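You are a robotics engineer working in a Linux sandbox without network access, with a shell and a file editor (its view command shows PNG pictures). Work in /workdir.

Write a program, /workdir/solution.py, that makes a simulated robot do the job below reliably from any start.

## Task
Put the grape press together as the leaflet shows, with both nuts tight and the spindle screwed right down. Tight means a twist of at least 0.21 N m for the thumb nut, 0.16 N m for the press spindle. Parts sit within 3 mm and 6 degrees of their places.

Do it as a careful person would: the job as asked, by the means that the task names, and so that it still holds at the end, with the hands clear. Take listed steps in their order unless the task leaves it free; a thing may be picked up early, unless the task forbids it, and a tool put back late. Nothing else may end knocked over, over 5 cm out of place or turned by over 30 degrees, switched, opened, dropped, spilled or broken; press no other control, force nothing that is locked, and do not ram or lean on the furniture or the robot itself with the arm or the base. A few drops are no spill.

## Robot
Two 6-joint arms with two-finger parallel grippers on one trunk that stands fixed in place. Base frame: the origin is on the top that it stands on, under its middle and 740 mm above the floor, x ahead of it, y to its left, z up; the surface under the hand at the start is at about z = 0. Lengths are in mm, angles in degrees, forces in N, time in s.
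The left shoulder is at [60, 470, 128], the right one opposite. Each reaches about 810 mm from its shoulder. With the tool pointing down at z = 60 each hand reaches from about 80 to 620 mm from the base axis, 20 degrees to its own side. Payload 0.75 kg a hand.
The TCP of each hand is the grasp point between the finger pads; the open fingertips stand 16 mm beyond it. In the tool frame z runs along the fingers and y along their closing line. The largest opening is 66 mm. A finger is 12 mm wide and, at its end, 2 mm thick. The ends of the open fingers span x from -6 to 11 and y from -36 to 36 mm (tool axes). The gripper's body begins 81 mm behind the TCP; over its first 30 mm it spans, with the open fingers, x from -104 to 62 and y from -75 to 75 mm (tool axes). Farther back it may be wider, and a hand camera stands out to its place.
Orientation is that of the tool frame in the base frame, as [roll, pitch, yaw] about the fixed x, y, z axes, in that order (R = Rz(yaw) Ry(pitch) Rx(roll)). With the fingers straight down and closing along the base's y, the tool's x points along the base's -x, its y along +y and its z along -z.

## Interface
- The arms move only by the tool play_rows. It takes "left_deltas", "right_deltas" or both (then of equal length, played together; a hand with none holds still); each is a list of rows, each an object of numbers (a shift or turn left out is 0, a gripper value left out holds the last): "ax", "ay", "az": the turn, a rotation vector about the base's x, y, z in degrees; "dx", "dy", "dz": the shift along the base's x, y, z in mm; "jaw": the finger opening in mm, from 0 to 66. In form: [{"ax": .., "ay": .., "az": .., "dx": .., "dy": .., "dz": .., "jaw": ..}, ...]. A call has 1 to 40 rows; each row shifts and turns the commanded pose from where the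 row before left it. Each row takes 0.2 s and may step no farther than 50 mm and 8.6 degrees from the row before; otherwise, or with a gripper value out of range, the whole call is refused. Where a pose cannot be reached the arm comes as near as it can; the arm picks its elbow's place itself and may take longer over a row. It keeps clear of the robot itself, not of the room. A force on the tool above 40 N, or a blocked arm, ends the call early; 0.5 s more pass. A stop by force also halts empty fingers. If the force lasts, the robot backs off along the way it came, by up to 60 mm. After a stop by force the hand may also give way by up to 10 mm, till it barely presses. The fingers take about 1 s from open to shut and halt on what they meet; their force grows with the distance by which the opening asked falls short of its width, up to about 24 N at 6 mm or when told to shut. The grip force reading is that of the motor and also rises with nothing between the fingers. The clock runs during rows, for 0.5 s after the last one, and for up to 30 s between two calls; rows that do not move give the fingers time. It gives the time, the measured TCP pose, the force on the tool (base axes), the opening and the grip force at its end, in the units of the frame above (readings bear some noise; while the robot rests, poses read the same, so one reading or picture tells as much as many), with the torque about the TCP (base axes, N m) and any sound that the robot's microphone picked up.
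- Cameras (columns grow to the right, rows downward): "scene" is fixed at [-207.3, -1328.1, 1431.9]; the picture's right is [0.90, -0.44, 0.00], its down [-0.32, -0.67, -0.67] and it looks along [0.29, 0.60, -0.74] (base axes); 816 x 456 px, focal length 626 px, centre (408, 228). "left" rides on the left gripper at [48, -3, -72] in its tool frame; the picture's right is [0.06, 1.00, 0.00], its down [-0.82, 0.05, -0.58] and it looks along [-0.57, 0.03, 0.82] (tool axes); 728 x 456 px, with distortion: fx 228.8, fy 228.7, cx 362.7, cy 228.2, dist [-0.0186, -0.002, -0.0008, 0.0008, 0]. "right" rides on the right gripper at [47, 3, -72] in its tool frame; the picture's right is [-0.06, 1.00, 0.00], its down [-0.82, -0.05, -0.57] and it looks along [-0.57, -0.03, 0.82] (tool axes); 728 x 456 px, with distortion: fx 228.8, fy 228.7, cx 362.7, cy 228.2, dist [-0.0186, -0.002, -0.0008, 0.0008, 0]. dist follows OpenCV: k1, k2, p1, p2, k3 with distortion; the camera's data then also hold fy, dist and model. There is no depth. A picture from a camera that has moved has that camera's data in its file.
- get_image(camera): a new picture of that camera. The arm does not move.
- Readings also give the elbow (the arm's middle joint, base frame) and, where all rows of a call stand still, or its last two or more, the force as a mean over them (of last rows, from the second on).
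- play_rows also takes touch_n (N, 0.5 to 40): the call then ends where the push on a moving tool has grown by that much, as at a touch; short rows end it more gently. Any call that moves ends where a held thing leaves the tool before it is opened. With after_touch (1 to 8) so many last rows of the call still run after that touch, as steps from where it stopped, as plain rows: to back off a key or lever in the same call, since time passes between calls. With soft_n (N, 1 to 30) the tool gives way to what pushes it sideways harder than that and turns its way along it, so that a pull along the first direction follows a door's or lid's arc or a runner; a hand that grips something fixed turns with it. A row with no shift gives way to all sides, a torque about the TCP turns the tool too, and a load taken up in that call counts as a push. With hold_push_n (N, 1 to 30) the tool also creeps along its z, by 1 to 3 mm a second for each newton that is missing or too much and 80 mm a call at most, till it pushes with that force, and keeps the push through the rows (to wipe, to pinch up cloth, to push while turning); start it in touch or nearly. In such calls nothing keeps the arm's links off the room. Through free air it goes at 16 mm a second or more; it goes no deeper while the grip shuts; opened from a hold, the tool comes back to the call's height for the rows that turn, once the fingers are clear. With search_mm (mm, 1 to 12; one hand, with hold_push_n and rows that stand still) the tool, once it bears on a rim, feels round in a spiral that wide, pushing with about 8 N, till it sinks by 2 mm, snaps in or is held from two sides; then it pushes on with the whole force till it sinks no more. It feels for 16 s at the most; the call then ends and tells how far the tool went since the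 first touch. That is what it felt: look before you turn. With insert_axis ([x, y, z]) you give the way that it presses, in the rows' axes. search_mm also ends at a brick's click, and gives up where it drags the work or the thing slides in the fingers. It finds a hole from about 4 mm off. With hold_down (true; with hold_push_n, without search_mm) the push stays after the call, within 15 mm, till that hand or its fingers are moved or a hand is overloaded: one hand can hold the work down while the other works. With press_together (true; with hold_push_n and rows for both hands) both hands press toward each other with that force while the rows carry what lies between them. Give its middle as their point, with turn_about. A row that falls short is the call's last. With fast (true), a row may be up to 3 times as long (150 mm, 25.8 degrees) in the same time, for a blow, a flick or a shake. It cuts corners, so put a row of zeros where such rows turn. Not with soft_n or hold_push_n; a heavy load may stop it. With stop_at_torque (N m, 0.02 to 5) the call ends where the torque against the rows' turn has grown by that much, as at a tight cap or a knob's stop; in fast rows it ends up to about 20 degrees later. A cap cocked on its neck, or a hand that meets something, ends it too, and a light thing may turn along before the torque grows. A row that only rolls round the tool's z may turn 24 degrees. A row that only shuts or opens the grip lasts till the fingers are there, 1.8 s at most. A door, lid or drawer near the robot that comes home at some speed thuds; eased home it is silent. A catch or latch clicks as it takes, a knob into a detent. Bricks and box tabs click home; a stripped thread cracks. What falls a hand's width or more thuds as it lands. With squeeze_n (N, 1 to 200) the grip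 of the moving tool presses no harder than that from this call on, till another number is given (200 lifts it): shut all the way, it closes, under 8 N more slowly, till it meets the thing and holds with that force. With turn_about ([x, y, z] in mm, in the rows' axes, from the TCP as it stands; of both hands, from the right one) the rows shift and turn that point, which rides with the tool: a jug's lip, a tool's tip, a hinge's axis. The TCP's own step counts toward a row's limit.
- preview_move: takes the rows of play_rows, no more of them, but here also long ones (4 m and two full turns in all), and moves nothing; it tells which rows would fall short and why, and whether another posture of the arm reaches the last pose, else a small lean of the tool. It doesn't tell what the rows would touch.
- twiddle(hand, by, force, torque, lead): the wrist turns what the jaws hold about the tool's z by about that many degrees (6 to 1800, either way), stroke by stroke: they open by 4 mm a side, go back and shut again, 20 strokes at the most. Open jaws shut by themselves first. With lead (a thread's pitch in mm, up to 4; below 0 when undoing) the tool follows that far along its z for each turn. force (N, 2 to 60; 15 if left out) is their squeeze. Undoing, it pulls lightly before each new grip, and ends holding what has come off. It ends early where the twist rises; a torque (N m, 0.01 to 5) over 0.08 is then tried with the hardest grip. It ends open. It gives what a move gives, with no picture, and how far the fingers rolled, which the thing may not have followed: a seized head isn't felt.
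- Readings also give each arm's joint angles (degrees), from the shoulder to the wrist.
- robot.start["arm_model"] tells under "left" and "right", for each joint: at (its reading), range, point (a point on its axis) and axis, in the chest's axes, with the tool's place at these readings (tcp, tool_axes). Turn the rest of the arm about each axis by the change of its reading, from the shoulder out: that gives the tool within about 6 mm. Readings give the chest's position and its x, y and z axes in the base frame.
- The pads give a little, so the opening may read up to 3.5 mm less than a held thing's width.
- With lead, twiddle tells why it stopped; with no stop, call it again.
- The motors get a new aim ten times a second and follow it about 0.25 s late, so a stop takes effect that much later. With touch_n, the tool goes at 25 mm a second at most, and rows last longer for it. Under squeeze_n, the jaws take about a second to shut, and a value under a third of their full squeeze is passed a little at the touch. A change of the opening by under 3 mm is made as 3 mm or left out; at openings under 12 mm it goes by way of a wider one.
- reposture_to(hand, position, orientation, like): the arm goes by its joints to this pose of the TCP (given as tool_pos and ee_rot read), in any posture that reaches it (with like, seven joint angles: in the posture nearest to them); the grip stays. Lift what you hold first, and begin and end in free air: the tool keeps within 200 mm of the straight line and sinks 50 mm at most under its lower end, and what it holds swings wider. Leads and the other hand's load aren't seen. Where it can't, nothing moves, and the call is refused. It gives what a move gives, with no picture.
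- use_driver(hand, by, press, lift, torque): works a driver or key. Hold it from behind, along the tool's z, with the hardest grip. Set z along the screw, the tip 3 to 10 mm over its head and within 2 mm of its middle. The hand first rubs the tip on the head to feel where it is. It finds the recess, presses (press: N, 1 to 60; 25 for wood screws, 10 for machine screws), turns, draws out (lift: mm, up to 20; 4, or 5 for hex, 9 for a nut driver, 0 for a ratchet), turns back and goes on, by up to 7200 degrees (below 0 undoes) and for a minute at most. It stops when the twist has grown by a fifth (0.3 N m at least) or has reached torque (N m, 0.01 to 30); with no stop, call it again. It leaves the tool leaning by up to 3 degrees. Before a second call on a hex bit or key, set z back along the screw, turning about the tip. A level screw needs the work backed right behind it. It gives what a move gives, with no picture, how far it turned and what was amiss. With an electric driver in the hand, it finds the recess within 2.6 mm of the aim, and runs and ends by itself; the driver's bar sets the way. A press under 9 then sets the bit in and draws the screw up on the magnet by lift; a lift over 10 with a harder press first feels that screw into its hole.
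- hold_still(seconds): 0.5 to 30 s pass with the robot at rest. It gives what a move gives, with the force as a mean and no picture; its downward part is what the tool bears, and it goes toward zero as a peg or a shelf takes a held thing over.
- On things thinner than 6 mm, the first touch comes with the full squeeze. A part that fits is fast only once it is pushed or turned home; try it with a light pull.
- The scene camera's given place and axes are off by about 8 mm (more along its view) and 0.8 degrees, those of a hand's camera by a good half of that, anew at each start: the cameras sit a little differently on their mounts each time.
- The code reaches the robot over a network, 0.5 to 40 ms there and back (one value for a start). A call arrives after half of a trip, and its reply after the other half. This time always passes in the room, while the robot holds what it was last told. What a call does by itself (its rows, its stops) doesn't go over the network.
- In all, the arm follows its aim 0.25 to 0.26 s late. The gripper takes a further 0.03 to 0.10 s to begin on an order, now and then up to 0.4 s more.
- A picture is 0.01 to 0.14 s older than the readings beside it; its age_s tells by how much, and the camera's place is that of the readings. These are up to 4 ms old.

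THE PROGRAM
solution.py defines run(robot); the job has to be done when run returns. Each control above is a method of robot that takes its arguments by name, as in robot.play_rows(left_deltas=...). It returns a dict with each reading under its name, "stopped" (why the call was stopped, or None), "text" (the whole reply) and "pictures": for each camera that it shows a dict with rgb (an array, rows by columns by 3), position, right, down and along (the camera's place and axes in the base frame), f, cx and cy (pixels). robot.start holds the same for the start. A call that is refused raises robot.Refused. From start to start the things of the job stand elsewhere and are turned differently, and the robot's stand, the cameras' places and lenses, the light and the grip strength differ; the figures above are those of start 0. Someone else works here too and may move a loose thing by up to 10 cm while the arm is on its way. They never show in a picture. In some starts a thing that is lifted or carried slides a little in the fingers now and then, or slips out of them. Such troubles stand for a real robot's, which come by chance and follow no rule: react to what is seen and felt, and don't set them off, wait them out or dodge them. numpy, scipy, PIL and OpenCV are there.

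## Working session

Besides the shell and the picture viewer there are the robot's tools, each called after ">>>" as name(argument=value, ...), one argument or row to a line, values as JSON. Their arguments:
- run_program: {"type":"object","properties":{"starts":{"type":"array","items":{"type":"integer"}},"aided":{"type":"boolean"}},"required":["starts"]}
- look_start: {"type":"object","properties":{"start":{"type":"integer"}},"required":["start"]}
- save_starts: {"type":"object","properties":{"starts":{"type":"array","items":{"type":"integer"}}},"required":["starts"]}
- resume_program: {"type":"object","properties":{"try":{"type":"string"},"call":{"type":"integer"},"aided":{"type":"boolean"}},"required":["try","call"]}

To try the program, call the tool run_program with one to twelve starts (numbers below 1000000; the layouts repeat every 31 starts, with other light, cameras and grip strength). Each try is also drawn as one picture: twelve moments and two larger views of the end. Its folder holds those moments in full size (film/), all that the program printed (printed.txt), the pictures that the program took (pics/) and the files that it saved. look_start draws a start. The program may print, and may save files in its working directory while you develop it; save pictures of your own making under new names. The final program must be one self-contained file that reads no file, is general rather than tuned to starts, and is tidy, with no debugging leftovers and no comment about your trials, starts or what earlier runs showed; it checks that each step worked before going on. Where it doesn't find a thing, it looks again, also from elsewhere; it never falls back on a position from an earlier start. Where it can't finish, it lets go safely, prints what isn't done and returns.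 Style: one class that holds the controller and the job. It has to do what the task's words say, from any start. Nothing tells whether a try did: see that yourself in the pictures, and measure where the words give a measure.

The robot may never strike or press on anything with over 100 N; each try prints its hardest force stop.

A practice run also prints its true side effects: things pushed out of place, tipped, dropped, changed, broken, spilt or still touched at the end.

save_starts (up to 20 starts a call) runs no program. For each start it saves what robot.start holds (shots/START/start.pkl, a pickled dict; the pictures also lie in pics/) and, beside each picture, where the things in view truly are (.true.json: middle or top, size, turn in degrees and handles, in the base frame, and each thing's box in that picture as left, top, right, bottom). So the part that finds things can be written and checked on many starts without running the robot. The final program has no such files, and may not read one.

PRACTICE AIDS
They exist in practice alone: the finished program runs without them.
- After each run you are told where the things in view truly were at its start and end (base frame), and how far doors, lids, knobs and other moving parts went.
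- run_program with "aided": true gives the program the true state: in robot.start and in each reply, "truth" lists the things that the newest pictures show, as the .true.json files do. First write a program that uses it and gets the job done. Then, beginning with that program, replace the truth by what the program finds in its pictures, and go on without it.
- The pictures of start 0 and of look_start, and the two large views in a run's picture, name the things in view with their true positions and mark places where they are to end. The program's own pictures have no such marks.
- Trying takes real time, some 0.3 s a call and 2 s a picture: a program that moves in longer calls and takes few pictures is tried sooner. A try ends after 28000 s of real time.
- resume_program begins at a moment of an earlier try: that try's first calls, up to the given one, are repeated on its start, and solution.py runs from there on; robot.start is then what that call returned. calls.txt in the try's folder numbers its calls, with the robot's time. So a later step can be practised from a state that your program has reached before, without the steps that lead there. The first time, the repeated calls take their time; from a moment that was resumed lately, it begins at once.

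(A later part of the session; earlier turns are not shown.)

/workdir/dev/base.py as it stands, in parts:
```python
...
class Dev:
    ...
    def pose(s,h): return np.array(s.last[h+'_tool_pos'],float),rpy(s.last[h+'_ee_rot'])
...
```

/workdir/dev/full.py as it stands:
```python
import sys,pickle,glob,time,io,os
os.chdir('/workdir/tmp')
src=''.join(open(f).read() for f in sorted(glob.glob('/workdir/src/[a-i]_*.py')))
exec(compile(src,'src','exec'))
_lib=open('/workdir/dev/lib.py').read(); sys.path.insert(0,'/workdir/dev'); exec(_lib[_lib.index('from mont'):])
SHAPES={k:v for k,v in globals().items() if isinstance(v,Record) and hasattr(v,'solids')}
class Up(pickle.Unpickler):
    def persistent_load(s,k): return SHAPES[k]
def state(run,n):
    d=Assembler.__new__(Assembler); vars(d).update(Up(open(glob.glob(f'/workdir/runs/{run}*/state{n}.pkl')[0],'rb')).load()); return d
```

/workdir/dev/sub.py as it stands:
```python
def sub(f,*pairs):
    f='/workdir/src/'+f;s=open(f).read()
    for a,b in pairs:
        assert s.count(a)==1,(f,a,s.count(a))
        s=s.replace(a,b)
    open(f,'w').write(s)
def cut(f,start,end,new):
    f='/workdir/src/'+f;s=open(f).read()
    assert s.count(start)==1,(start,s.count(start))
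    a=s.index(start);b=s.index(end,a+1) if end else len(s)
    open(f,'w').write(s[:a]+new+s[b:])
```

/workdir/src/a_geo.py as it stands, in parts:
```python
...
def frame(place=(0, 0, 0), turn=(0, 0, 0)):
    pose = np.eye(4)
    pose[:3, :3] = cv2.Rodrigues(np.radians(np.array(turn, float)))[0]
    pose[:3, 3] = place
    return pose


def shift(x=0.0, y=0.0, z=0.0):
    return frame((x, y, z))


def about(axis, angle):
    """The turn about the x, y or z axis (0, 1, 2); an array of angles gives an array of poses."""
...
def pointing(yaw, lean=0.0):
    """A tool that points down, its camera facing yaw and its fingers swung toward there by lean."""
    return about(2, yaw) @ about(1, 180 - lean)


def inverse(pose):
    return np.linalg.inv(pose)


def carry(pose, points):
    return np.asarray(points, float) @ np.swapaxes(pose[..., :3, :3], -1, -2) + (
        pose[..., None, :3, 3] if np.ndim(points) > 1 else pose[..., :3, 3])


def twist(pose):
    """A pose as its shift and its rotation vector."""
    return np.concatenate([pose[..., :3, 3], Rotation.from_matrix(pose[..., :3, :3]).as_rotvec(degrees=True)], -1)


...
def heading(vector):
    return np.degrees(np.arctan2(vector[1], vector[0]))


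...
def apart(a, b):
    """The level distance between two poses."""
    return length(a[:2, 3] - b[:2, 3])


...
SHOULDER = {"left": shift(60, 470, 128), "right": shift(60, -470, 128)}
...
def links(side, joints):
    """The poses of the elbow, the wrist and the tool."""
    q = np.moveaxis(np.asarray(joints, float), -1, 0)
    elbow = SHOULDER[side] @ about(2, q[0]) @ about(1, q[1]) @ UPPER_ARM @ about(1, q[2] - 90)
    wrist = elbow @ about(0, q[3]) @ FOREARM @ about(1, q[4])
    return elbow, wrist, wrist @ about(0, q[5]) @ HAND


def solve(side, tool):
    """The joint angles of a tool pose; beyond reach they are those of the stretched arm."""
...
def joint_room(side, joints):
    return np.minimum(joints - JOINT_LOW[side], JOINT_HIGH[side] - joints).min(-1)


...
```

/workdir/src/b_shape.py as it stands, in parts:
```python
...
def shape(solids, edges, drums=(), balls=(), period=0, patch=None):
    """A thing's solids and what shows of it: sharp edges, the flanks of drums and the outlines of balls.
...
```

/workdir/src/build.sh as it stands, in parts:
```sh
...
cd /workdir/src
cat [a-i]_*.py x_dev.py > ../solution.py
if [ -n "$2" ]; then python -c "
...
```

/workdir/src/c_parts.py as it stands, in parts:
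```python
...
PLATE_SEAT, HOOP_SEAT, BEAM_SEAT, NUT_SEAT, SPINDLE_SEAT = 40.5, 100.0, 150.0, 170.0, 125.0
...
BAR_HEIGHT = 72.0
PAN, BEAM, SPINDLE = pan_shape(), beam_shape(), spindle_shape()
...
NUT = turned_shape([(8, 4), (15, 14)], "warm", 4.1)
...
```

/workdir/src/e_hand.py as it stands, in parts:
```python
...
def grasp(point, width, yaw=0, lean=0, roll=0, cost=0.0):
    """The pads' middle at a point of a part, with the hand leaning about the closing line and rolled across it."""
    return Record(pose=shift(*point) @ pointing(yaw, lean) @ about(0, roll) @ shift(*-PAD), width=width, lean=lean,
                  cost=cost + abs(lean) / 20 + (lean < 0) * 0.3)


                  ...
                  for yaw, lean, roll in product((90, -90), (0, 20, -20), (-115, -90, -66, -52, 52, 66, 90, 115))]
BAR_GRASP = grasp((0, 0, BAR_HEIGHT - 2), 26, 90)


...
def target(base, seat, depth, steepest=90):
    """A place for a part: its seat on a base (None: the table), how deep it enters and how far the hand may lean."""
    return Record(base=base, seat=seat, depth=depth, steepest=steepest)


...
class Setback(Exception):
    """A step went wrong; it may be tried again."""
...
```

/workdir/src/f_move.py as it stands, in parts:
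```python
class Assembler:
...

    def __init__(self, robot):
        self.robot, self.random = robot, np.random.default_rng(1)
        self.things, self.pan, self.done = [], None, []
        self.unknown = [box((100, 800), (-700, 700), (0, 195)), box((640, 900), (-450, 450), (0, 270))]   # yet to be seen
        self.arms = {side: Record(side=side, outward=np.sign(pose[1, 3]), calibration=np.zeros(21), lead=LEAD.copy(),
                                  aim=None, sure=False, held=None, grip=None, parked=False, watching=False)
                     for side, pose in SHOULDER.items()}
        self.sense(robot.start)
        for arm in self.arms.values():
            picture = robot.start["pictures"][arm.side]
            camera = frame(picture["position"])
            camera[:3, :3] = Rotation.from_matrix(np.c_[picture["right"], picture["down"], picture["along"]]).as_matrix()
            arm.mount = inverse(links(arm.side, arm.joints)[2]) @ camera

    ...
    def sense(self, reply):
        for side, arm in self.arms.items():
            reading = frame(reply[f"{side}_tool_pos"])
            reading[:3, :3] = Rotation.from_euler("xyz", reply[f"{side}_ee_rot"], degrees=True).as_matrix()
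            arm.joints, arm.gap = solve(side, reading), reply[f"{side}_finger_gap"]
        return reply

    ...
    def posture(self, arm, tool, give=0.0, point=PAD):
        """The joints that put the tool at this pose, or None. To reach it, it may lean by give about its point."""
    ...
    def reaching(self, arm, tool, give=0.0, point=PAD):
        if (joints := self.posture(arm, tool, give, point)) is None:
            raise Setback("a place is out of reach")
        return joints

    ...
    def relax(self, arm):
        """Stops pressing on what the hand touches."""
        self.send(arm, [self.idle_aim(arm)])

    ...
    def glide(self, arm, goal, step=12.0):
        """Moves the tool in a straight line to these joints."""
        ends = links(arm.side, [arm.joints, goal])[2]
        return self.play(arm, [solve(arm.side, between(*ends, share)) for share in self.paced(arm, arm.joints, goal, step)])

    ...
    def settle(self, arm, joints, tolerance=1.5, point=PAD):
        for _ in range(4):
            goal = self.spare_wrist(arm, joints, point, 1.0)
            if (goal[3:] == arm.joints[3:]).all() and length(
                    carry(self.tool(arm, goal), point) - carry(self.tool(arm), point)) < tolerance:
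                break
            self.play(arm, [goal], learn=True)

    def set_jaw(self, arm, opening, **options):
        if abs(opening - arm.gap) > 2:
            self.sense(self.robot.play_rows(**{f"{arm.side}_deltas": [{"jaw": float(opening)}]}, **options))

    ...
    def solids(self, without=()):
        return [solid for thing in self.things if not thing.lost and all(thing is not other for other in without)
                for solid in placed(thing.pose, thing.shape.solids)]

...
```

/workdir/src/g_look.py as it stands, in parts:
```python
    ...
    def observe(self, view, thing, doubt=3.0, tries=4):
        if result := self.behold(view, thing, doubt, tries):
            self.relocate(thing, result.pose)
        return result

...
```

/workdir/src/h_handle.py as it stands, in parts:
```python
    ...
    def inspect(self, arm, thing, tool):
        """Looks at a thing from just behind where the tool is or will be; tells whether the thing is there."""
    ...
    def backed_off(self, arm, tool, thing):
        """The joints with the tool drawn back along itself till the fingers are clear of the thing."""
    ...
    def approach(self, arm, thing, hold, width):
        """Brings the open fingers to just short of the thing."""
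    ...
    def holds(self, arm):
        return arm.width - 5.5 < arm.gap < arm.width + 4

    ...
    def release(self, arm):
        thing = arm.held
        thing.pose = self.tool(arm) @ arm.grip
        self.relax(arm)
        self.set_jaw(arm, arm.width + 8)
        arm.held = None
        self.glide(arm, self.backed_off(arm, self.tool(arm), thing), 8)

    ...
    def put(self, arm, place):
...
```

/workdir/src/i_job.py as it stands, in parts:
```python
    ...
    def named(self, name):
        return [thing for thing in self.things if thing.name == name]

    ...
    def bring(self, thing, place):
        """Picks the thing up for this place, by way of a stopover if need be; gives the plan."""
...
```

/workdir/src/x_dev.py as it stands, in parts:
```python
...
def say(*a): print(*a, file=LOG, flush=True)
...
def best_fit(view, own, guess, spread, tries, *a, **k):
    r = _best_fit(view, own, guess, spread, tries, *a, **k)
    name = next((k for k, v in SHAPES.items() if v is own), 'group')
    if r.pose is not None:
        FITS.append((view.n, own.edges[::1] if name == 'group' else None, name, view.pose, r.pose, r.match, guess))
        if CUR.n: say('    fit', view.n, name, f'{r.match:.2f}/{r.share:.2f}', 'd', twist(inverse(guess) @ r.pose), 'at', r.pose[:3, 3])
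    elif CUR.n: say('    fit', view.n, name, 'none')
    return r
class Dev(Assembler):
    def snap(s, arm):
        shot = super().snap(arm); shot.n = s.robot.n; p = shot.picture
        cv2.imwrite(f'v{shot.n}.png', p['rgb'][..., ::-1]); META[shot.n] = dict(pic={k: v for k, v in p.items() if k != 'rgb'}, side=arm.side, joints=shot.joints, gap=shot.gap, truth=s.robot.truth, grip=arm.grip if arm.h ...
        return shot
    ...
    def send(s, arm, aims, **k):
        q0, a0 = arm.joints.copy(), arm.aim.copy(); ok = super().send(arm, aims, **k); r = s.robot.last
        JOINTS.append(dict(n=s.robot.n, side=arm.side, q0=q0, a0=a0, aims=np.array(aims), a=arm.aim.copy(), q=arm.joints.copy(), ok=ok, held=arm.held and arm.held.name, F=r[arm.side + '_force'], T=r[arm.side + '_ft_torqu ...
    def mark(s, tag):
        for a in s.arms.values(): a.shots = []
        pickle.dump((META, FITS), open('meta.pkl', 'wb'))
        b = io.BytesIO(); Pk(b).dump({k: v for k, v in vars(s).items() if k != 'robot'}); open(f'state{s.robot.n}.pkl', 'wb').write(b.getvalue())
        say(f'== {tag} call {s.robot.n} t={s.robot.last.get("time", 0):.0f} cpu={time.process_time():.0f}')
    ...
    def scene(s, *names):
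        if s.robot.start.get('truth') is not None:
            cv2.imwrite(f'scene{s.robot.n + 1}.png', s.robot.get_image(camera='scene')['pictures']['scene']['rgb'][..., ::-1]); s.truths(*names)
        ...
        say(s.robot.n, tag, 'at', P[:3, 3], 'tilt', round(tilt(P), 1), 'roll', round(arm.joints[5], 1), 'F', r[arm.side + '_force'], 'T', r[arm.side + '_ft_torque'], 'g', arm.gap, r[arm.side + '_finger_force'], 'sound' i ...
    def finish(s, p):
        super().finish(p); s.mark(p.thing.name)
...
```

```bash
cd /workdir/dev
cat > ../src/i_screw.py <<'EOF'

    # ------------------------------------------------------------ screwing

    def stance(self, thing):
        """The arm, the least leaning turn of its tool and the lean with which it can roll over the thing."""
        spot, best = carry(thing.pose, (0, 0, thing.shape.thread.grip)), None
        arms = sorted(self.arms.values(), key=lambda arm: apart(thing.pose, SHOULDER[arm.side]))
        for lean, arm in product(range(self.least_lean, 40, 2), arms):
            turn = pointing(heading(spot - SHOULDER[arm.side][:3, 3]), lean)
            postures = [self.posture(arm, shift(*spot) @ turn @ shift(z=-16 - back)) for back in (0, thing.shape.thread.lift + 8)]
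            if all(joints is not None and joint_room(arm.side, joints) > 1 for joints in postures):
                return arm, turn, lean
        raise Setback(f"the {thing.name} is out of reach")

    def roll(self, arm, angle, step=8.0, **options):
        """Turns the wrist alone to this angle."""
        aim = np.r_[arm.aim[:5], angle]
        return self.send(arm, np.linspace(arm.aim, aim, int(abs(angle - arm.aim[5]) / step) + 2)[1:], **options)

    def wrist_twist(self, arm):
        return np.dot(arm.torque, -links(arm.side, arm.joints)[2][:3, 2])

    def gauge(self, arm, thing):
        """Sees how far down a thing is on its thread, and how it is turned."""
        view = self.view(self.snap(arm))
        if not (self.observe(view, self.pan) or self.observe(view, self.pan, 10, 20)):
            self.pan.lost = True
            raise Setback("the pan is not where it was")
        turns = (0, -15, 15, -35, 35, -60, 60, 90) if thing.shape.period else (0,)
        for turn in turns:
            result = best_fit(view, thing.shape, thing.pose @ about(2, turn), (0.5, 0.5, 3, 0.7, 0.7, 10), 5, self.solids([thing]), enough=0.6)
            if result.match > 0.45:
                change = twist(inverse(thing.pose) @ result.pose)
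                thing.pose = thing.pose @ frame((0, 0, change[2]), (0, 0, change[5]))
                return
        raise Setback(f"the {thing.name} is not seen on its thread")

    def take_turn(self, arm, thing, turn, first, look):
        """Takes a new grip on a thing to be screwed, with the wrist rolled back to about first."""
        thread = thing.shape.thread

        def joints(roll, back):
            tool = shift(*carry(thing.pose, (0, 0, thread.grip))) @ turn @ about(2, roll)
            return self.reaching(arm, tool @ shift(-2, 0, -16 - back), 4)

        def in_phase():
            """The roll at which the fingers close at right angles to the handle."""
            rolls = np.arange(first, first + 180, 2)
            return rolls[np.abs((turn @ about(2, rolls))[:, :3, 1] @ thing.pose[:3, 1]).argmin()] if thing.shape.period else first

        self.relax(arm)
        self.set_jaw(arm, thread.width + 14)
        if thread.lift:
            self.glide(arm, self.reaching(arm, self.tool(arm) @ shift(z=-thread.lift), 4), 9)
        self.roll(arm, joints(in_phase(), 0)[5])
        if look:
            self.gauge(arm, thing)
        if thread.lift:
            self.settle(arm, joints(in_phase(), thread.lift), 2.5)
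            self.glide(arm, joints(in_phase(), 0), 8)
        self.settle(arm, joints(in_phase(), 0), 1.2)
        self.relax(arm)
        self.set_jaw(arm, 0)
        arm.width = thread.width
        if not self.holds(arm):
            raise Setback(f"the grip on the {thing.name} failed")

    def wind(self, arm, thing, angle, step, **options):
        """Turns the gripped thing on till the wrist is at this angle; tells whether it got there."""
        before = arm.joints[5]
        ran = self.roll(arm, angle, step, **options)
        turned = arm.joints[5] - before
        thing.pose = thing.pose @ frame((0, 0, -turned / 360 * thing.shape.thread.pitch), (0, 0, -turned))
        return ran

    def screw_down(self, thing):
        thread = thing.shape.thread
        arm, turn, lean = self.stance(thing)
        swing = 90 if thing.shape.period else 115 if lean < 10 else np.degrees(np.arcsin(0.16 / np.sin(np.radians(lean))))
        tool = shift(*carry(thing.pose, (0, 0, thread.grip))) @ turn @ shift(-2, 0, -16)
        self.inspect(arm, thing, tool)
        self.approach(arm, thing, inverse(thing.pose) @ tool, thread.width)
        self.gauge(arm, thing)
        middle, unseen = arm.joints[5], np.inf
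        if not thread.lift:
            self.glide(arm, self.reaching(arm, shift(*carry(thing.pose, (0, 0, thread.grip))) @ turn @ shift(-2, 0, -16), 4), 8)
        for _ in range(int(thread.turns * 180 / swing) + 12):
            self.take_turn(arm, thing, turn, -swing - 30 * (thing.shape.period > 0), look := unseen > 170)
            unseen = 2 * swing + (0 if look else unseen)
            if self.wind(arm, thing, middle + swing, 6, stop_at_torque=0.18):
                continue
            self.take_turn(arm, thing, turn, -6 - 84 * (thing.shape.period > 0), True)
            unseen = np.inf
            for _ in range(5):
                self.wind(arm, thing, arm.aim[5] + 4, 2)
                if self.wrist_twist(arm) > thread.tight:
                    break
            else:
                continue
            if (inverse(self.pan.pose) @ thing.pose)[2, 3] < thread.seat + 2.5:
                thing.firm = True
                break
        self.relax(arm)
        self.set_jaw(arm, thread.width + 14)
        self.glide(arm, self.backed_off(arm, self.tool(arm), thing), 8)
        if not thing.firm:
            raise Setback(f"the {thing.name} does not screw down")
EOF
git -C /workdir status >/dev/null 2>&1; mv ../src/i_job.py ../src/j_job.py; sed -i 's/\[a-i\]/[a-j]/' ../src/build.sh full.py
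cat > /workdir/tmp/e1.py <<'EOF'
import sys; sys.path.insert(0,'/workdir/dev')
from sub import *
sub('f_move.py',('''            arm.joints, arm.gap = solve(side, reading), reply[f"{side}_finger_gap"]
''','''            arm.joints, arm.gap, arm.torque = solve(side, reading), reply[f"{side}_finger_gap"], reply[f"{side}_ft_torque"]
'''),("self.things, self.pan, self.done = [], None, []","self.things, self.pan = [], None"),
('''
    def __init__(self, robot):''','''    least_lean = 0

    def __init__(self, robot):'''))
sub('e_hand.py',("BAR_GRASP = grasp((0, 0, BAR_HEIGHT - 2), 26, 90)\n","""# Threads: the heights at which a part begins to screw and is down, the fingertips' height and the width at which it is
# turned, how far the fingers lift between strokes, and the wrist's twist, its friction included, at which it is tight.
NUT.thread = Record(start=177.5, seat=NUT_SEAT, pitch=1.25, turns=6, grip=6.5, width=30, lift=0, tight=0.31)
SPINDLE.thread = Record(start=155.0, seat=SPINDLE_SEAT, pitch=4.0, turns=8, grip=66, width=26, lift=24, tight=0.26)
"""))
sub('x_dev.py',("    def finish(s, p):","""    def wind(s, arm, thing, *a, **k):
        q = arm.joints[5]; ran = super().wind(arm, thing, *a, **k); r = s.robot.last; P = inverse(s.pan.pose) @ s.tool(arm) @ shift(z=16)
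        say(s.robot.n, f'  wind {q:.0f}>{arm.joints[5]:.0f} {ran} twist {s.wrist_twist(arm):.2f} tips', P[:3, 3], 'F', r[arm.side + '_force'], 'T', r[arm.side + '_ft_torque'], 'g', arm.gap); return ran
    def gauge(s, arm, thing):
        p = thing.pose; super().gauge(arm, thing); say(s.robot.n, '  gauge', (inverse(s.pan.pose) @ thing.pose)[:3, 3], 'change', twist(inverse(p) @ thing.pose)[[2, 5]])
    def stance(s, thing):
        r = super().stance(thing); say(s.robot.n, 'stance', r[0].side, r[2]); return r
    def finish(s, p):"""))
EOF
python /workdir/tmp/e1.py
cat > ../src/s2.py <<'EOF'
def script(d):
    arm = d.arms['right']; nut = arm.held
    d.release(arm); nut.base, nut.pose = d.pan, d.pan.pose @ shift(115, 0, 177.5)
    d.least_lean = 20
    d.screw_down(nut); d.mark('nut1'); d.least_lean = 0; d.scene('pan')
    nut = d.named('thumb nut')[1]
    plan = d.bring(nut, target(d.pan, shift(-115, 0, 177.5), 10.5)); d.put(plan.arm, plan.place); d.mark('nut2 on')
    d.screw_down(nut); d.mark('nut2'); d.scene('pan')
    sp = d.named('spindle')[0]
    plan = d.bring(sp, target(d.pan, shift(z=155), 23)); d.mark('spindle held'); d.put(plan.arm, plan.place); d.mark('spindle on')
    d.screw_down(sp)
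EOF
cd ../src; ./build.sh s2.py 027_start0 228 && echo ok
```

```text
ok
```

>>> resume_program(
  try="027_start0",
  call=228,
  aided=true,
)

```text
start 0: the program ran to its end; ended at 1303 s after 643 calls; force stops 0; side effects: gp pan is still touched; gp nut is still touched; picture: runs/030_start0/film.png
truly, at the start (base frame, mm): grape press pan middle [370.0, -117.0, 94.0], turned -95.0 degrees; drain board middle [478.0, -384.0, 17.0], turned 18.0 degrees; oak stave middle [191.0, 150.0, 51.0], turned -55.0 degrees; oak stave middle [218.0, 112.0, 51.0], turned -55.0 degrees; oak stave middle [244.0, 75.0, 51.0], turned -55.0 degrees; oak stave middle [235.0, 181.0, 51.0], turned -55.0 degrees; oak stave middle [262.0, 143.0, 51.0], turned -55.0 degrees; oak stave middle [288.0, 106.0, 51.0], turned -55.0 degrees; oak stave middle [293.0, -326.0, 51.0], turned -78.0 degrees; oak stave middle [303.0, -370.0, 51.0], turned -78.0 degrees; oak stave middle [313.0, -415.0, 51.0], turned -78.0 degrees; oak stave middle [346.0, -314.0, 51.0], turned -78.0 degrees; oak stave middle [356.0, -359.0, 51.0], turned -78.0 degrees; oak stave middle [366.0, -404.0, 51.0], turned -78.0 degrees; basket hoop middle [458.0, 128.0, 9.0], turned -90.0 degrees; pressing plate middle [428.0, -632.0, 43.0], turned 34.0 degrees
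truly, at the end (base frame, mm): grape press pan middle [370.0, -117.0, 94.0], turned -95.0 degrees; oak stave middle [191.0, 150.0, 51.0], turned -55.0 degrees; oak stave middle [218.0, 112.0, 51.0], turned -55.0 degrees; oak stave middle [244.0, 75.0, 51.0], turned -55.0 degrees; oak stave middle [235.0, 181.0, 51.0], turned -55.0 degrees; oak stave middle [262.0, 143.0, 51.0], turned -55.0 degrees; oak stave middle [288.0, 106.0, 51.0], turned -55.0 degrees; oak stave middle [293.0, -326.0, 51.0], turned -78.0 degrees; oak stave middle [303.0, -370.0, 51.0], turned -78.0 degrees; oak stave middle [313.0, -415.0, 51.0], turned -78.0 degrees; oak stave middle [346.0, -314.0, 51.0], turned -78.0 degrees; oak stave middle [356.0, -359.0, 51.0], turned -78.0 degrees; oak stave middle [366.0, -404.0, 51.0], turned -78.0 degrees; basket hoop middle [458.0, 128.0, 9.0], turned -90.0 degrees; pressing plate middle [381.0, -119.0, 83.0], turned 96.0 degrees; press crossbar middle [381.0, -118.0, 164.0], turned 85.0 degrees
FAILED 871 Setback('the grip on the thumb nut failed')
```

```bash
cd /workdir/dev; ./lg 030 . 150 | cut -c1-130 | head -150
```

```text
231 stance right 20
239   gauge [114.9  -0.2 176.5] change [-1.1 -0.2]
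244   gauge [114.9  -0.2 176.7] change [0.4 0.3]
250   wind -28>27 True twist 0.05 tips [114.1   2.3 183.8] F [0.7, -1.4, -0.2] T [-0.17, -0.07, -0.01] g 27.7
259   wind -28>27 True twist 0.10 tips [114.2   1.1 183.7] F [0.7, 1.1, -0.2] T [-0.23, -0.08, 0.02] g 27.7
267   wind -28>27 True twist 0.09 tips [114.3   0.8 183.4] F [1.5, -0.7, 0.5] T [-0.23, -0.02, 0.02] g 27.7
274   wind -28>27 True twist 0.13 tips [114.4   1.5 183.9] F [2.5, -0.5, 2.4] T [-0.36, 0.14, 0.06] g 27.7
278   gauge [114.9  -0.2 176.1] change [-0.1 -0.1]
282   wind -28>27 True twist 0.16 tips [114.    0.4 182.7] F [-0.7, 0, 0.3] T [-0.27, -0.17, 0.05] g 27.7
289   wind -28>27 True twist 0.12 tips [113.8   1.5 183.5] F [0.9, 1, 0.3] T [-0.27, 0.04, 0.06] g 27.7
296   wind -28>27 True twist 0.21 tips [113.8   1.7 183.6] F [4.9, 2.7, 1.9] T [-0.48, 0.08, 0.09] g 27.7
306   wind -28>27 True twist 0.11 tips [114.    0.5 181.8] F [-3.4, -3.5, -0.3] T [-0.17, -0.12, 0.04] g 27.7
310   gauge [114.9  -0.2 175.1] change [ 0.5 -0.3]
314   wind -28>27 True twist 0.12 tips [113.6   1.1 182.3] F [1.6, 1, 2.2] T [-0.42, 0.22, 0.05] g 27.7
320   wind -28>27 True twist 0.12 tips [114.2   0.9 183.5] F [0.4, 0.4, 1.4] T [-0.27, -0.16, 0.02] g 27.7
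330   wind -28>27 True twist 0.11 tips [114.3  -0.7 182.5] F [1.9, 2.7, 1.4] T [-0.46, 0.16, 0.02] g 27.7
337   wind -28>27 True twist 0.11 tips [114.3   0.  181.7] F [-1, 0, -0.5] T [-0.22, -0.1, 0.03] g 27.7
341   gauge [114.9  -0.2 174.7] change [-0.2 -0.3]
345   wind -28>27 True twist 0.13 tips [113.9   1.7 182.2] F [2.2, 1.8, 0] T [-0.35, -0.03, 0.03] g 27.5
353   wind -28>27 True twist 0.10 tips [114.3   0.9 182.6] F [-0.5, -0.7, 0.3] T [-0.19, -0.14, 0.02] g 27.7
361   wind -28>27 True twist 0.11 tips [114.1   0.7 181.8] F [3.1, 1.7, 1.8] T [-0.37, 0.18, 0.05] g 27.7
369   wind -28>27 True twist 0.14 tips [114.    1.3 182.3] F [2.7, 1.7, 0] T [-0.38, 0.02, 0.04] g 27.7
373   gauge [114.9  -0.2 174. ] change [ 0.5 -0. ]
377   wind -28>27 True twist 0.15 tips [114.3   0.3 180.7] F [1.1, 0.3, 0.3] T [-0.38, -0.05, 0.04] g 27.7
383   wind -28>27 True twist 0.08 tips [114.4   0.3 181.3] F [1.4, 0, 0.4] T [-0.28, 0.01, 0.01] g 27.7
390   wind -28>27 True twist 0.13 tips [114.7   0.2 181.1] F [2.4, 1.1, 1.9] T [-0.46, 0.15, 0.03] g 27.5
397   wind -28>27 True twist 0.18 tips [114.4   0.9 180.7] F [0.9, -1.4, -0.5] T [-0.32, -0.11, 0.08] g 27.7
401   gauge [115.   -0.2 173.4] change [ 0.1 -0.1]
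404   wind -28>27 True twist 0.11 tips [114.4   0.7 181.5] F [1.8, -1.5, -0.2] T [-0.29, -0.04, 0.03] g 27.7
412   wind -28>27 True twist 0.17 tips [114.3   1.2 180.7] F [0.1, 0.5, 1] T [-0.45, -0.03, 0.04] g 27.7
419   wind -28>27 True twist 0.19 tips [114.5   1.6 180.2] F [0.5, 1, 0.1] T [-0.28, -0.26, 0.07] g 27.5
427   wind -28>27 True twist 0.06 tips [114.    2.1 181.4] F [-0.2, -1.8, -0.7] T [-0.19, -0.11, -0.01] g 27.7
431   gauge [115.   -0.2 172.9] change [-0.1  0. ]
435   wind -28>27 True twist 0.10 tips [114.3   1.8 179.9] F [0, -2.3, 0.2] T [-0.11, -0.24, 0.03] g 27.7
443   wind -29>27 True twist 0.12 tips [114.1   1.7 180. ] F [2.7, -0.3, 0] T [-0.26, -0.02, 0.05] g 27.7
450   wind -28>27 True twist 0.13 tips [114.4   1.3 180.8] F [-0.9, -2.1, 0.3] T [-0.18, -0.16, 0.05] g 27.5
459   wind -28>27 True twist 0.13 tips [114.    1.8 179.9] F [-0.7, -1, -0.2] T [-0.16, -0.37, 0.02] g 27.7
463   gauge [115.   -0.2 172.1] change [ 0.3 -0.4]
470   wind -28>27 True twist 0.10 tips [114.3   0.8 181.3] F [0.6, -0.3, 1.3] T [-0.21, -0.1, 0.03] g 27.5
477   wind -28>27 True twist 0.10 tips [113.8   1.  179.2] F [-0.3, -0.5, 0.2] T [-0.2, -0.2, 0.01] g 27.7
483   wind -28>27 True twist 0.06 tips [114.    1.5 179.6] F [1.2, 0.5, -0.7] T [-0.22, 0.01, 0] g 27.7
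490   wind -28>27 True twist 0.20 tips [114.1   0.7 179.7] F [1.8, 1.8, 2.2] T [-0.43, 0.02, 0.09] g 27.7
494   gauge [115.   -0.2 171.5] change [0.3 0.1]
498   wind -29>27 True twist 0.17 tips [114.4   0.1 178.8] F [2.7, 2.8, 2.5] T [-0.48, 0.15, 0.08] g 27.7
504   wind -28>27 True twist 0.16 tips [114.4   0.3 179.4] F [4.9, 3, 0.9] T [-0.45, 0.11, 0.06] g 27.7
511   wind -28>27 True twist 0.15 tips [114.    1.5 179.2] F [-0.4, -1.2, -2.6] T [-0.13, -0.27, 0.07] g 27.5
518   wind -27>27 True twist 0.08 tips [114.    1.3 178.6] F [1.5, -0.7, 0.5] T [-0.25, 0.01, 0.02] g 27.7
522   gauge [115.   -0.2 170.8] change [-0.  -0.1]
526   wind -28>27 True twist 0.20 tips [114.3   0.7 177.9] F [0.2, -0.3, 0.1] T [-0.41, -0.05, 0.08] g 27.7
533   wind -28>27 True twist 0.12 tips [114.2   1.2 178.3] F [3.3, 1.9, 0.5] T [-0.35, 0.01, 0.03] g 27.7
540   wind -28>27 True twist 0.19 tips [113.9   2.  177.4] F [3.4, 1.8, 2] T [-0.38, -0.03, 0.08] g 27.7
550   wind -28>27 True twist 0.14 tips [114.    0.9 176.3] F [2.7, 1.6, 0] T [-0.33, 0.11, 0.08] g 27.7
554   gauge [115.   -0.2 170.4] change [ 0.1 -0.2]
557   wind -28>27 True twist 0.13 tips [114.    1.4 177.2] F [-0.7, -0.2, 0.1] T [-0.07, -0.31, 0.05] g 27.7
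563   wind -28>27 True twist 0.17 tips [114.    1.9 178. ] F [-0.5, -0.9, -0.2] T [-0.28, -0.12, 0.07] g 27.7
570   wind -28>27 True twist 0.13 tips [113.9   1.2 177.7] F [2, -0.4, 0.5] T [-0.23, -0.07, 0.06] g 27.7
576   wind -28>27 True twist 0.11 tips [114.1   1.2 178.3] F [2.1, 2.8, 0.2] T [-0.27, 0, 0.04] g 27.7
580   gauge [115.   -0.2 169.9] change [0.2 0.2]
584   wind -28>27 True twist 0.18 tips [113.9   2.8 176.9] F [0.2, -1.4, 0.8] T [-0.19, -0.26, 0.08] g 27.7
592   wind -28>27 True twist 0.11 tips [114.4   1.6 178.4] F [2, -0.4, 3] T [-0.47, 0.19, 0.02] g 27.5
601   wind -28>27 True twist 0.10 tips [114.2   1.9 176.9] F [0.1, 0.7, 0.8] T [-0.18, -0.13, 0.03] g 27.7
610   wind -28>27 True twist 0.17 tips [114.3   1.6 177.2] F [0.4, -0.3, -0.9] T [-0.39, -0.1, 0.05] g 27.5
614   gauge [115.   -0.2 169.1] change [0.1 0.1]
618 play_rows stopped in row 6 (right hand): the torque grew by the amount asked; the commanded pose is  | stopped in row 6 (right
618   wind -28>-3 False twist -0.19 tips [113.2   1.6 176.2] F [0.1, 0.8, -0.1] T [0.1, 0.05, -0.16] g 27.1
622   gauge [115.   -0.2 168.4] change [-0.1 -0. ]
629   wind -7>-4 True twist 0.19 tips [113.1   1.6 177.9] F [1.6, -1.5, -2.8] T [0.14, -0.16, 0.21] g 27.1
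630   wind -4>-0 True twist 0.29 tips [113.2   1.7 178. ] F [1.3, -1.5, 0.1] T [-0.13, -0.14, 0.24] g 27.1
631   wind -0>3 True twist 0.42 tips [113.3   1.8 178.1] F [0.3, -0.6, 0.7] T [-0.04, -0.3, 0.37] g 27.1
== nut1 call 634 t=946 cpu=7
635 pick thumb nut left at [108.7 284.2  -2.9] w 30 tilt 20 cost 2.1 to [393.6  -3.2 177.3]
636 reposture_to  | 
646   gap 27.1
648   sight True grip change [-2.  -0.3 -0.2  0.1 -1.4 -0. ] on base [-113.2    1.7  210.7    2.     0.5 -119.2] tilt 2.0
650   sight True grip change [-1.9 -0.2 -0.3 -0.2 -1.2  0.1] on base [-118.1   -0.8  189.3   -1.4   -0.2 -120.1] tilt 0.8
653   line_up 3 calls; miss [ 0.   0.3 -0.6] ang [-0.5 -0.4 -0.5] 
654   height 4.7 of 10.5 off [ 1.  -1.8] F [2.9, -2, 3.7] gap 27.1
655   height -3.3 of 10.5 off [ 1.2 -1.7] F [11.3, -15.9, 5.3] gap 27.1
== nut2 on call 658 t=979 cpu=9
658 stance right 12
668   gauge [-114.8    0.5  175.8] change [0.1 0.3]
673   gauge [-114.8    0.5  177.2] change [-0.8  1.3]
680   wind -51>49 True twist 0.12 tips [-115.8    3.7  185.1] F [-4.2, -8.4, -0.5] T [-0.06, -0.14, 0.09] g 27.7
690   wind -51>49 True twist 0.07 tips [-115.7    4.5  186.6] F [-1.3, -5.8, -1.9] T [-0.07, -0.26, 0.02] g 27.5
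694   gauge [-114.8    0.5  175.4] change [-0.3  0.5]
699   wind -51>49 True twist 0.09 tips [-115.9    1.2  181.6] F [-1.1, -1.6, 0.1] T [0.01, -0.17, 0.07] g 27.7
709   wind -51>49 True twist 0.09 tips [-115.9    2.1  180.2] F [-0.3, -2.2, -0.4] T [-0.05, -0.15, 0.06] g 27.7
713   gauge [-114.9    0.5  175.2] change [0.3 3.8]
720   wind -51>50 True twist 0.11 tips [-116.5    0.9  178.6] F [-1.8, -5.1, -0.4] T [-0.1, -0.09, 0.09] g 27.5
730   wind -51>50 True twist 0.06 tips [-116.8    2.6  179.7] F [0.3, -0.7, 1.2] T [-0.11, -0.24, 0.01] g 27.7
734   gauge [-114.9    0.5  174.5] change [-0.1  2.3]
741   wind -51>50 True twist 0.05 tips [-115.7    2.   179.9] F [-10.1, -13.9, -7.3] T [0.08, -0.25, 0.02] g 27.7
751   wind -51>49 True twist 0.09 tips [-115.3    2.2  180.1] F [-1.2, -4.7, -0.3] T [-0.11, -0.24, 0.04] g 27.7
755   gauge [-114.9    0.5  173.9] change [0.  0.6]
760   wind -51>49 True twist 0.10 tips [-116.2    1.1  179.2] F [-9.5, -13.4, -6.6] T [0.01, -0.27, 0.06] g 27.7
768   wind -51>50 True twist 0.06 tips [-115.8    0.6  179.3] F [-7.3, -11.5, -2.2] T [0.03, -0.14, 0.04] g 27.5
772   gauge [-114.9    0.5  173.3] change [ 0.3 -0.3]
777   wind -51>49 True twist 0.05 tips [-116.     0.6  180.2] F [-9.1, -14, -6.1] T [0.02, -0.25, 0.01] g 27.7
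783   wind -50>50 True twist 0.10 tips [-116.3    0.2  177.1] F [4.2, 6.9, 3.2] T [-0.5, 0.17, 0.07] g 27.7
787   gauge [-114.9    0.5  172.8] change [-0.5  2.6]
791   wind -51>50 True twist 0.09 tips [-114.9    1.2  184.4] F [-2.6, -4.4, -0.3] T [-0.04, -0.16, 0.06] g 27.3
801   wind -51>49 True twist 0.07 tips [-115.2   -0.1  179.5] F [-7.5, -7.9, -1.2] T [-0.03, -0.26, 0.03] g 27.7
805   gauge [-114.9    0.5  172.9] change [0.5 2.3]
812   wind -51>50 True twist 0.11 tips [-116.     1.7  179.6] F [-0.8, -3.4, -0.3] T [-0.08, -0.17, 0.08] g 27.7
822   wind -51>50 True twist 0.09 tips [-115.4    0.1  181.3] F [7.8, 12.5, 11.7] T [-0.51, 0.19, 0.05] g 27.5
826   gauge [-114.9    0.5  171.5] change [-0.2  0.7]
832   wind -51>50 True twist 0.11 tips [-115.5    2.6  178.6] F [-6.1, -11.4, -2.6] T [-0.09, -0.29, 0.05] g 27.7
840   wind -51>50 True twist 0.08 tips [-115.2    0.3  178.5] F [6.6, 7.3, 6.1] T [-0.57, 0.09, 0.03] g 27.7
844   gauge [-114.9    0.5  170.7] change [0.3 0.4]
851   wind -51>50 True twist 0.07 tips [-115.4    2.5  178.8] F [1.6, -0.8, -0.1] T [-0.12, -0.11, 0.04] g 27.7
861   wind -51>50 True twist 0.02 tips [-114.6   -0.5  181.8] F [8.5, 11.1, 11.5] T [-0.44, 0.13, -0.01] g 27.1
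865   gauge [-114.9    0.5  170.1] change [0.3 1. ]
Traceback (most recent call last):
<run_path>.Setback: the grip on the thumb nut failed

!! FAILED 871 Setback('the grip on the thumb nut failed')
== end call 871 t=1303 cpu=14
```

```bash
cd /workdir; ls src; wc -l src/*.py
```

```text
a_geo.py
b_shape.py
build.sh
c_parts.py
d_see.py
e_hand.py
f_move.py
fix1024.txt
g_look.py
h_handle.py
i_screw.py
j_job.py
s1.py
s2.py
x_dev.py
x_prev.py
x_survey.py
   179 src/a_geo.py
   115 src/b_shape.py
    97 src/c_parts.py
   223 src/d_see.py
   115 src/e_hand.py
   216 src/f_move.py
   173 src/g_look.py
   314 src/h_handle.py
   107 src/i_screw.py
   175 src/j_job.py
     9 src/s1.py
    11 src/s2.py
   104 src/x_dev.py
    14 src/x_prev.py
    65 src/x_survey.py
  1917 total
```

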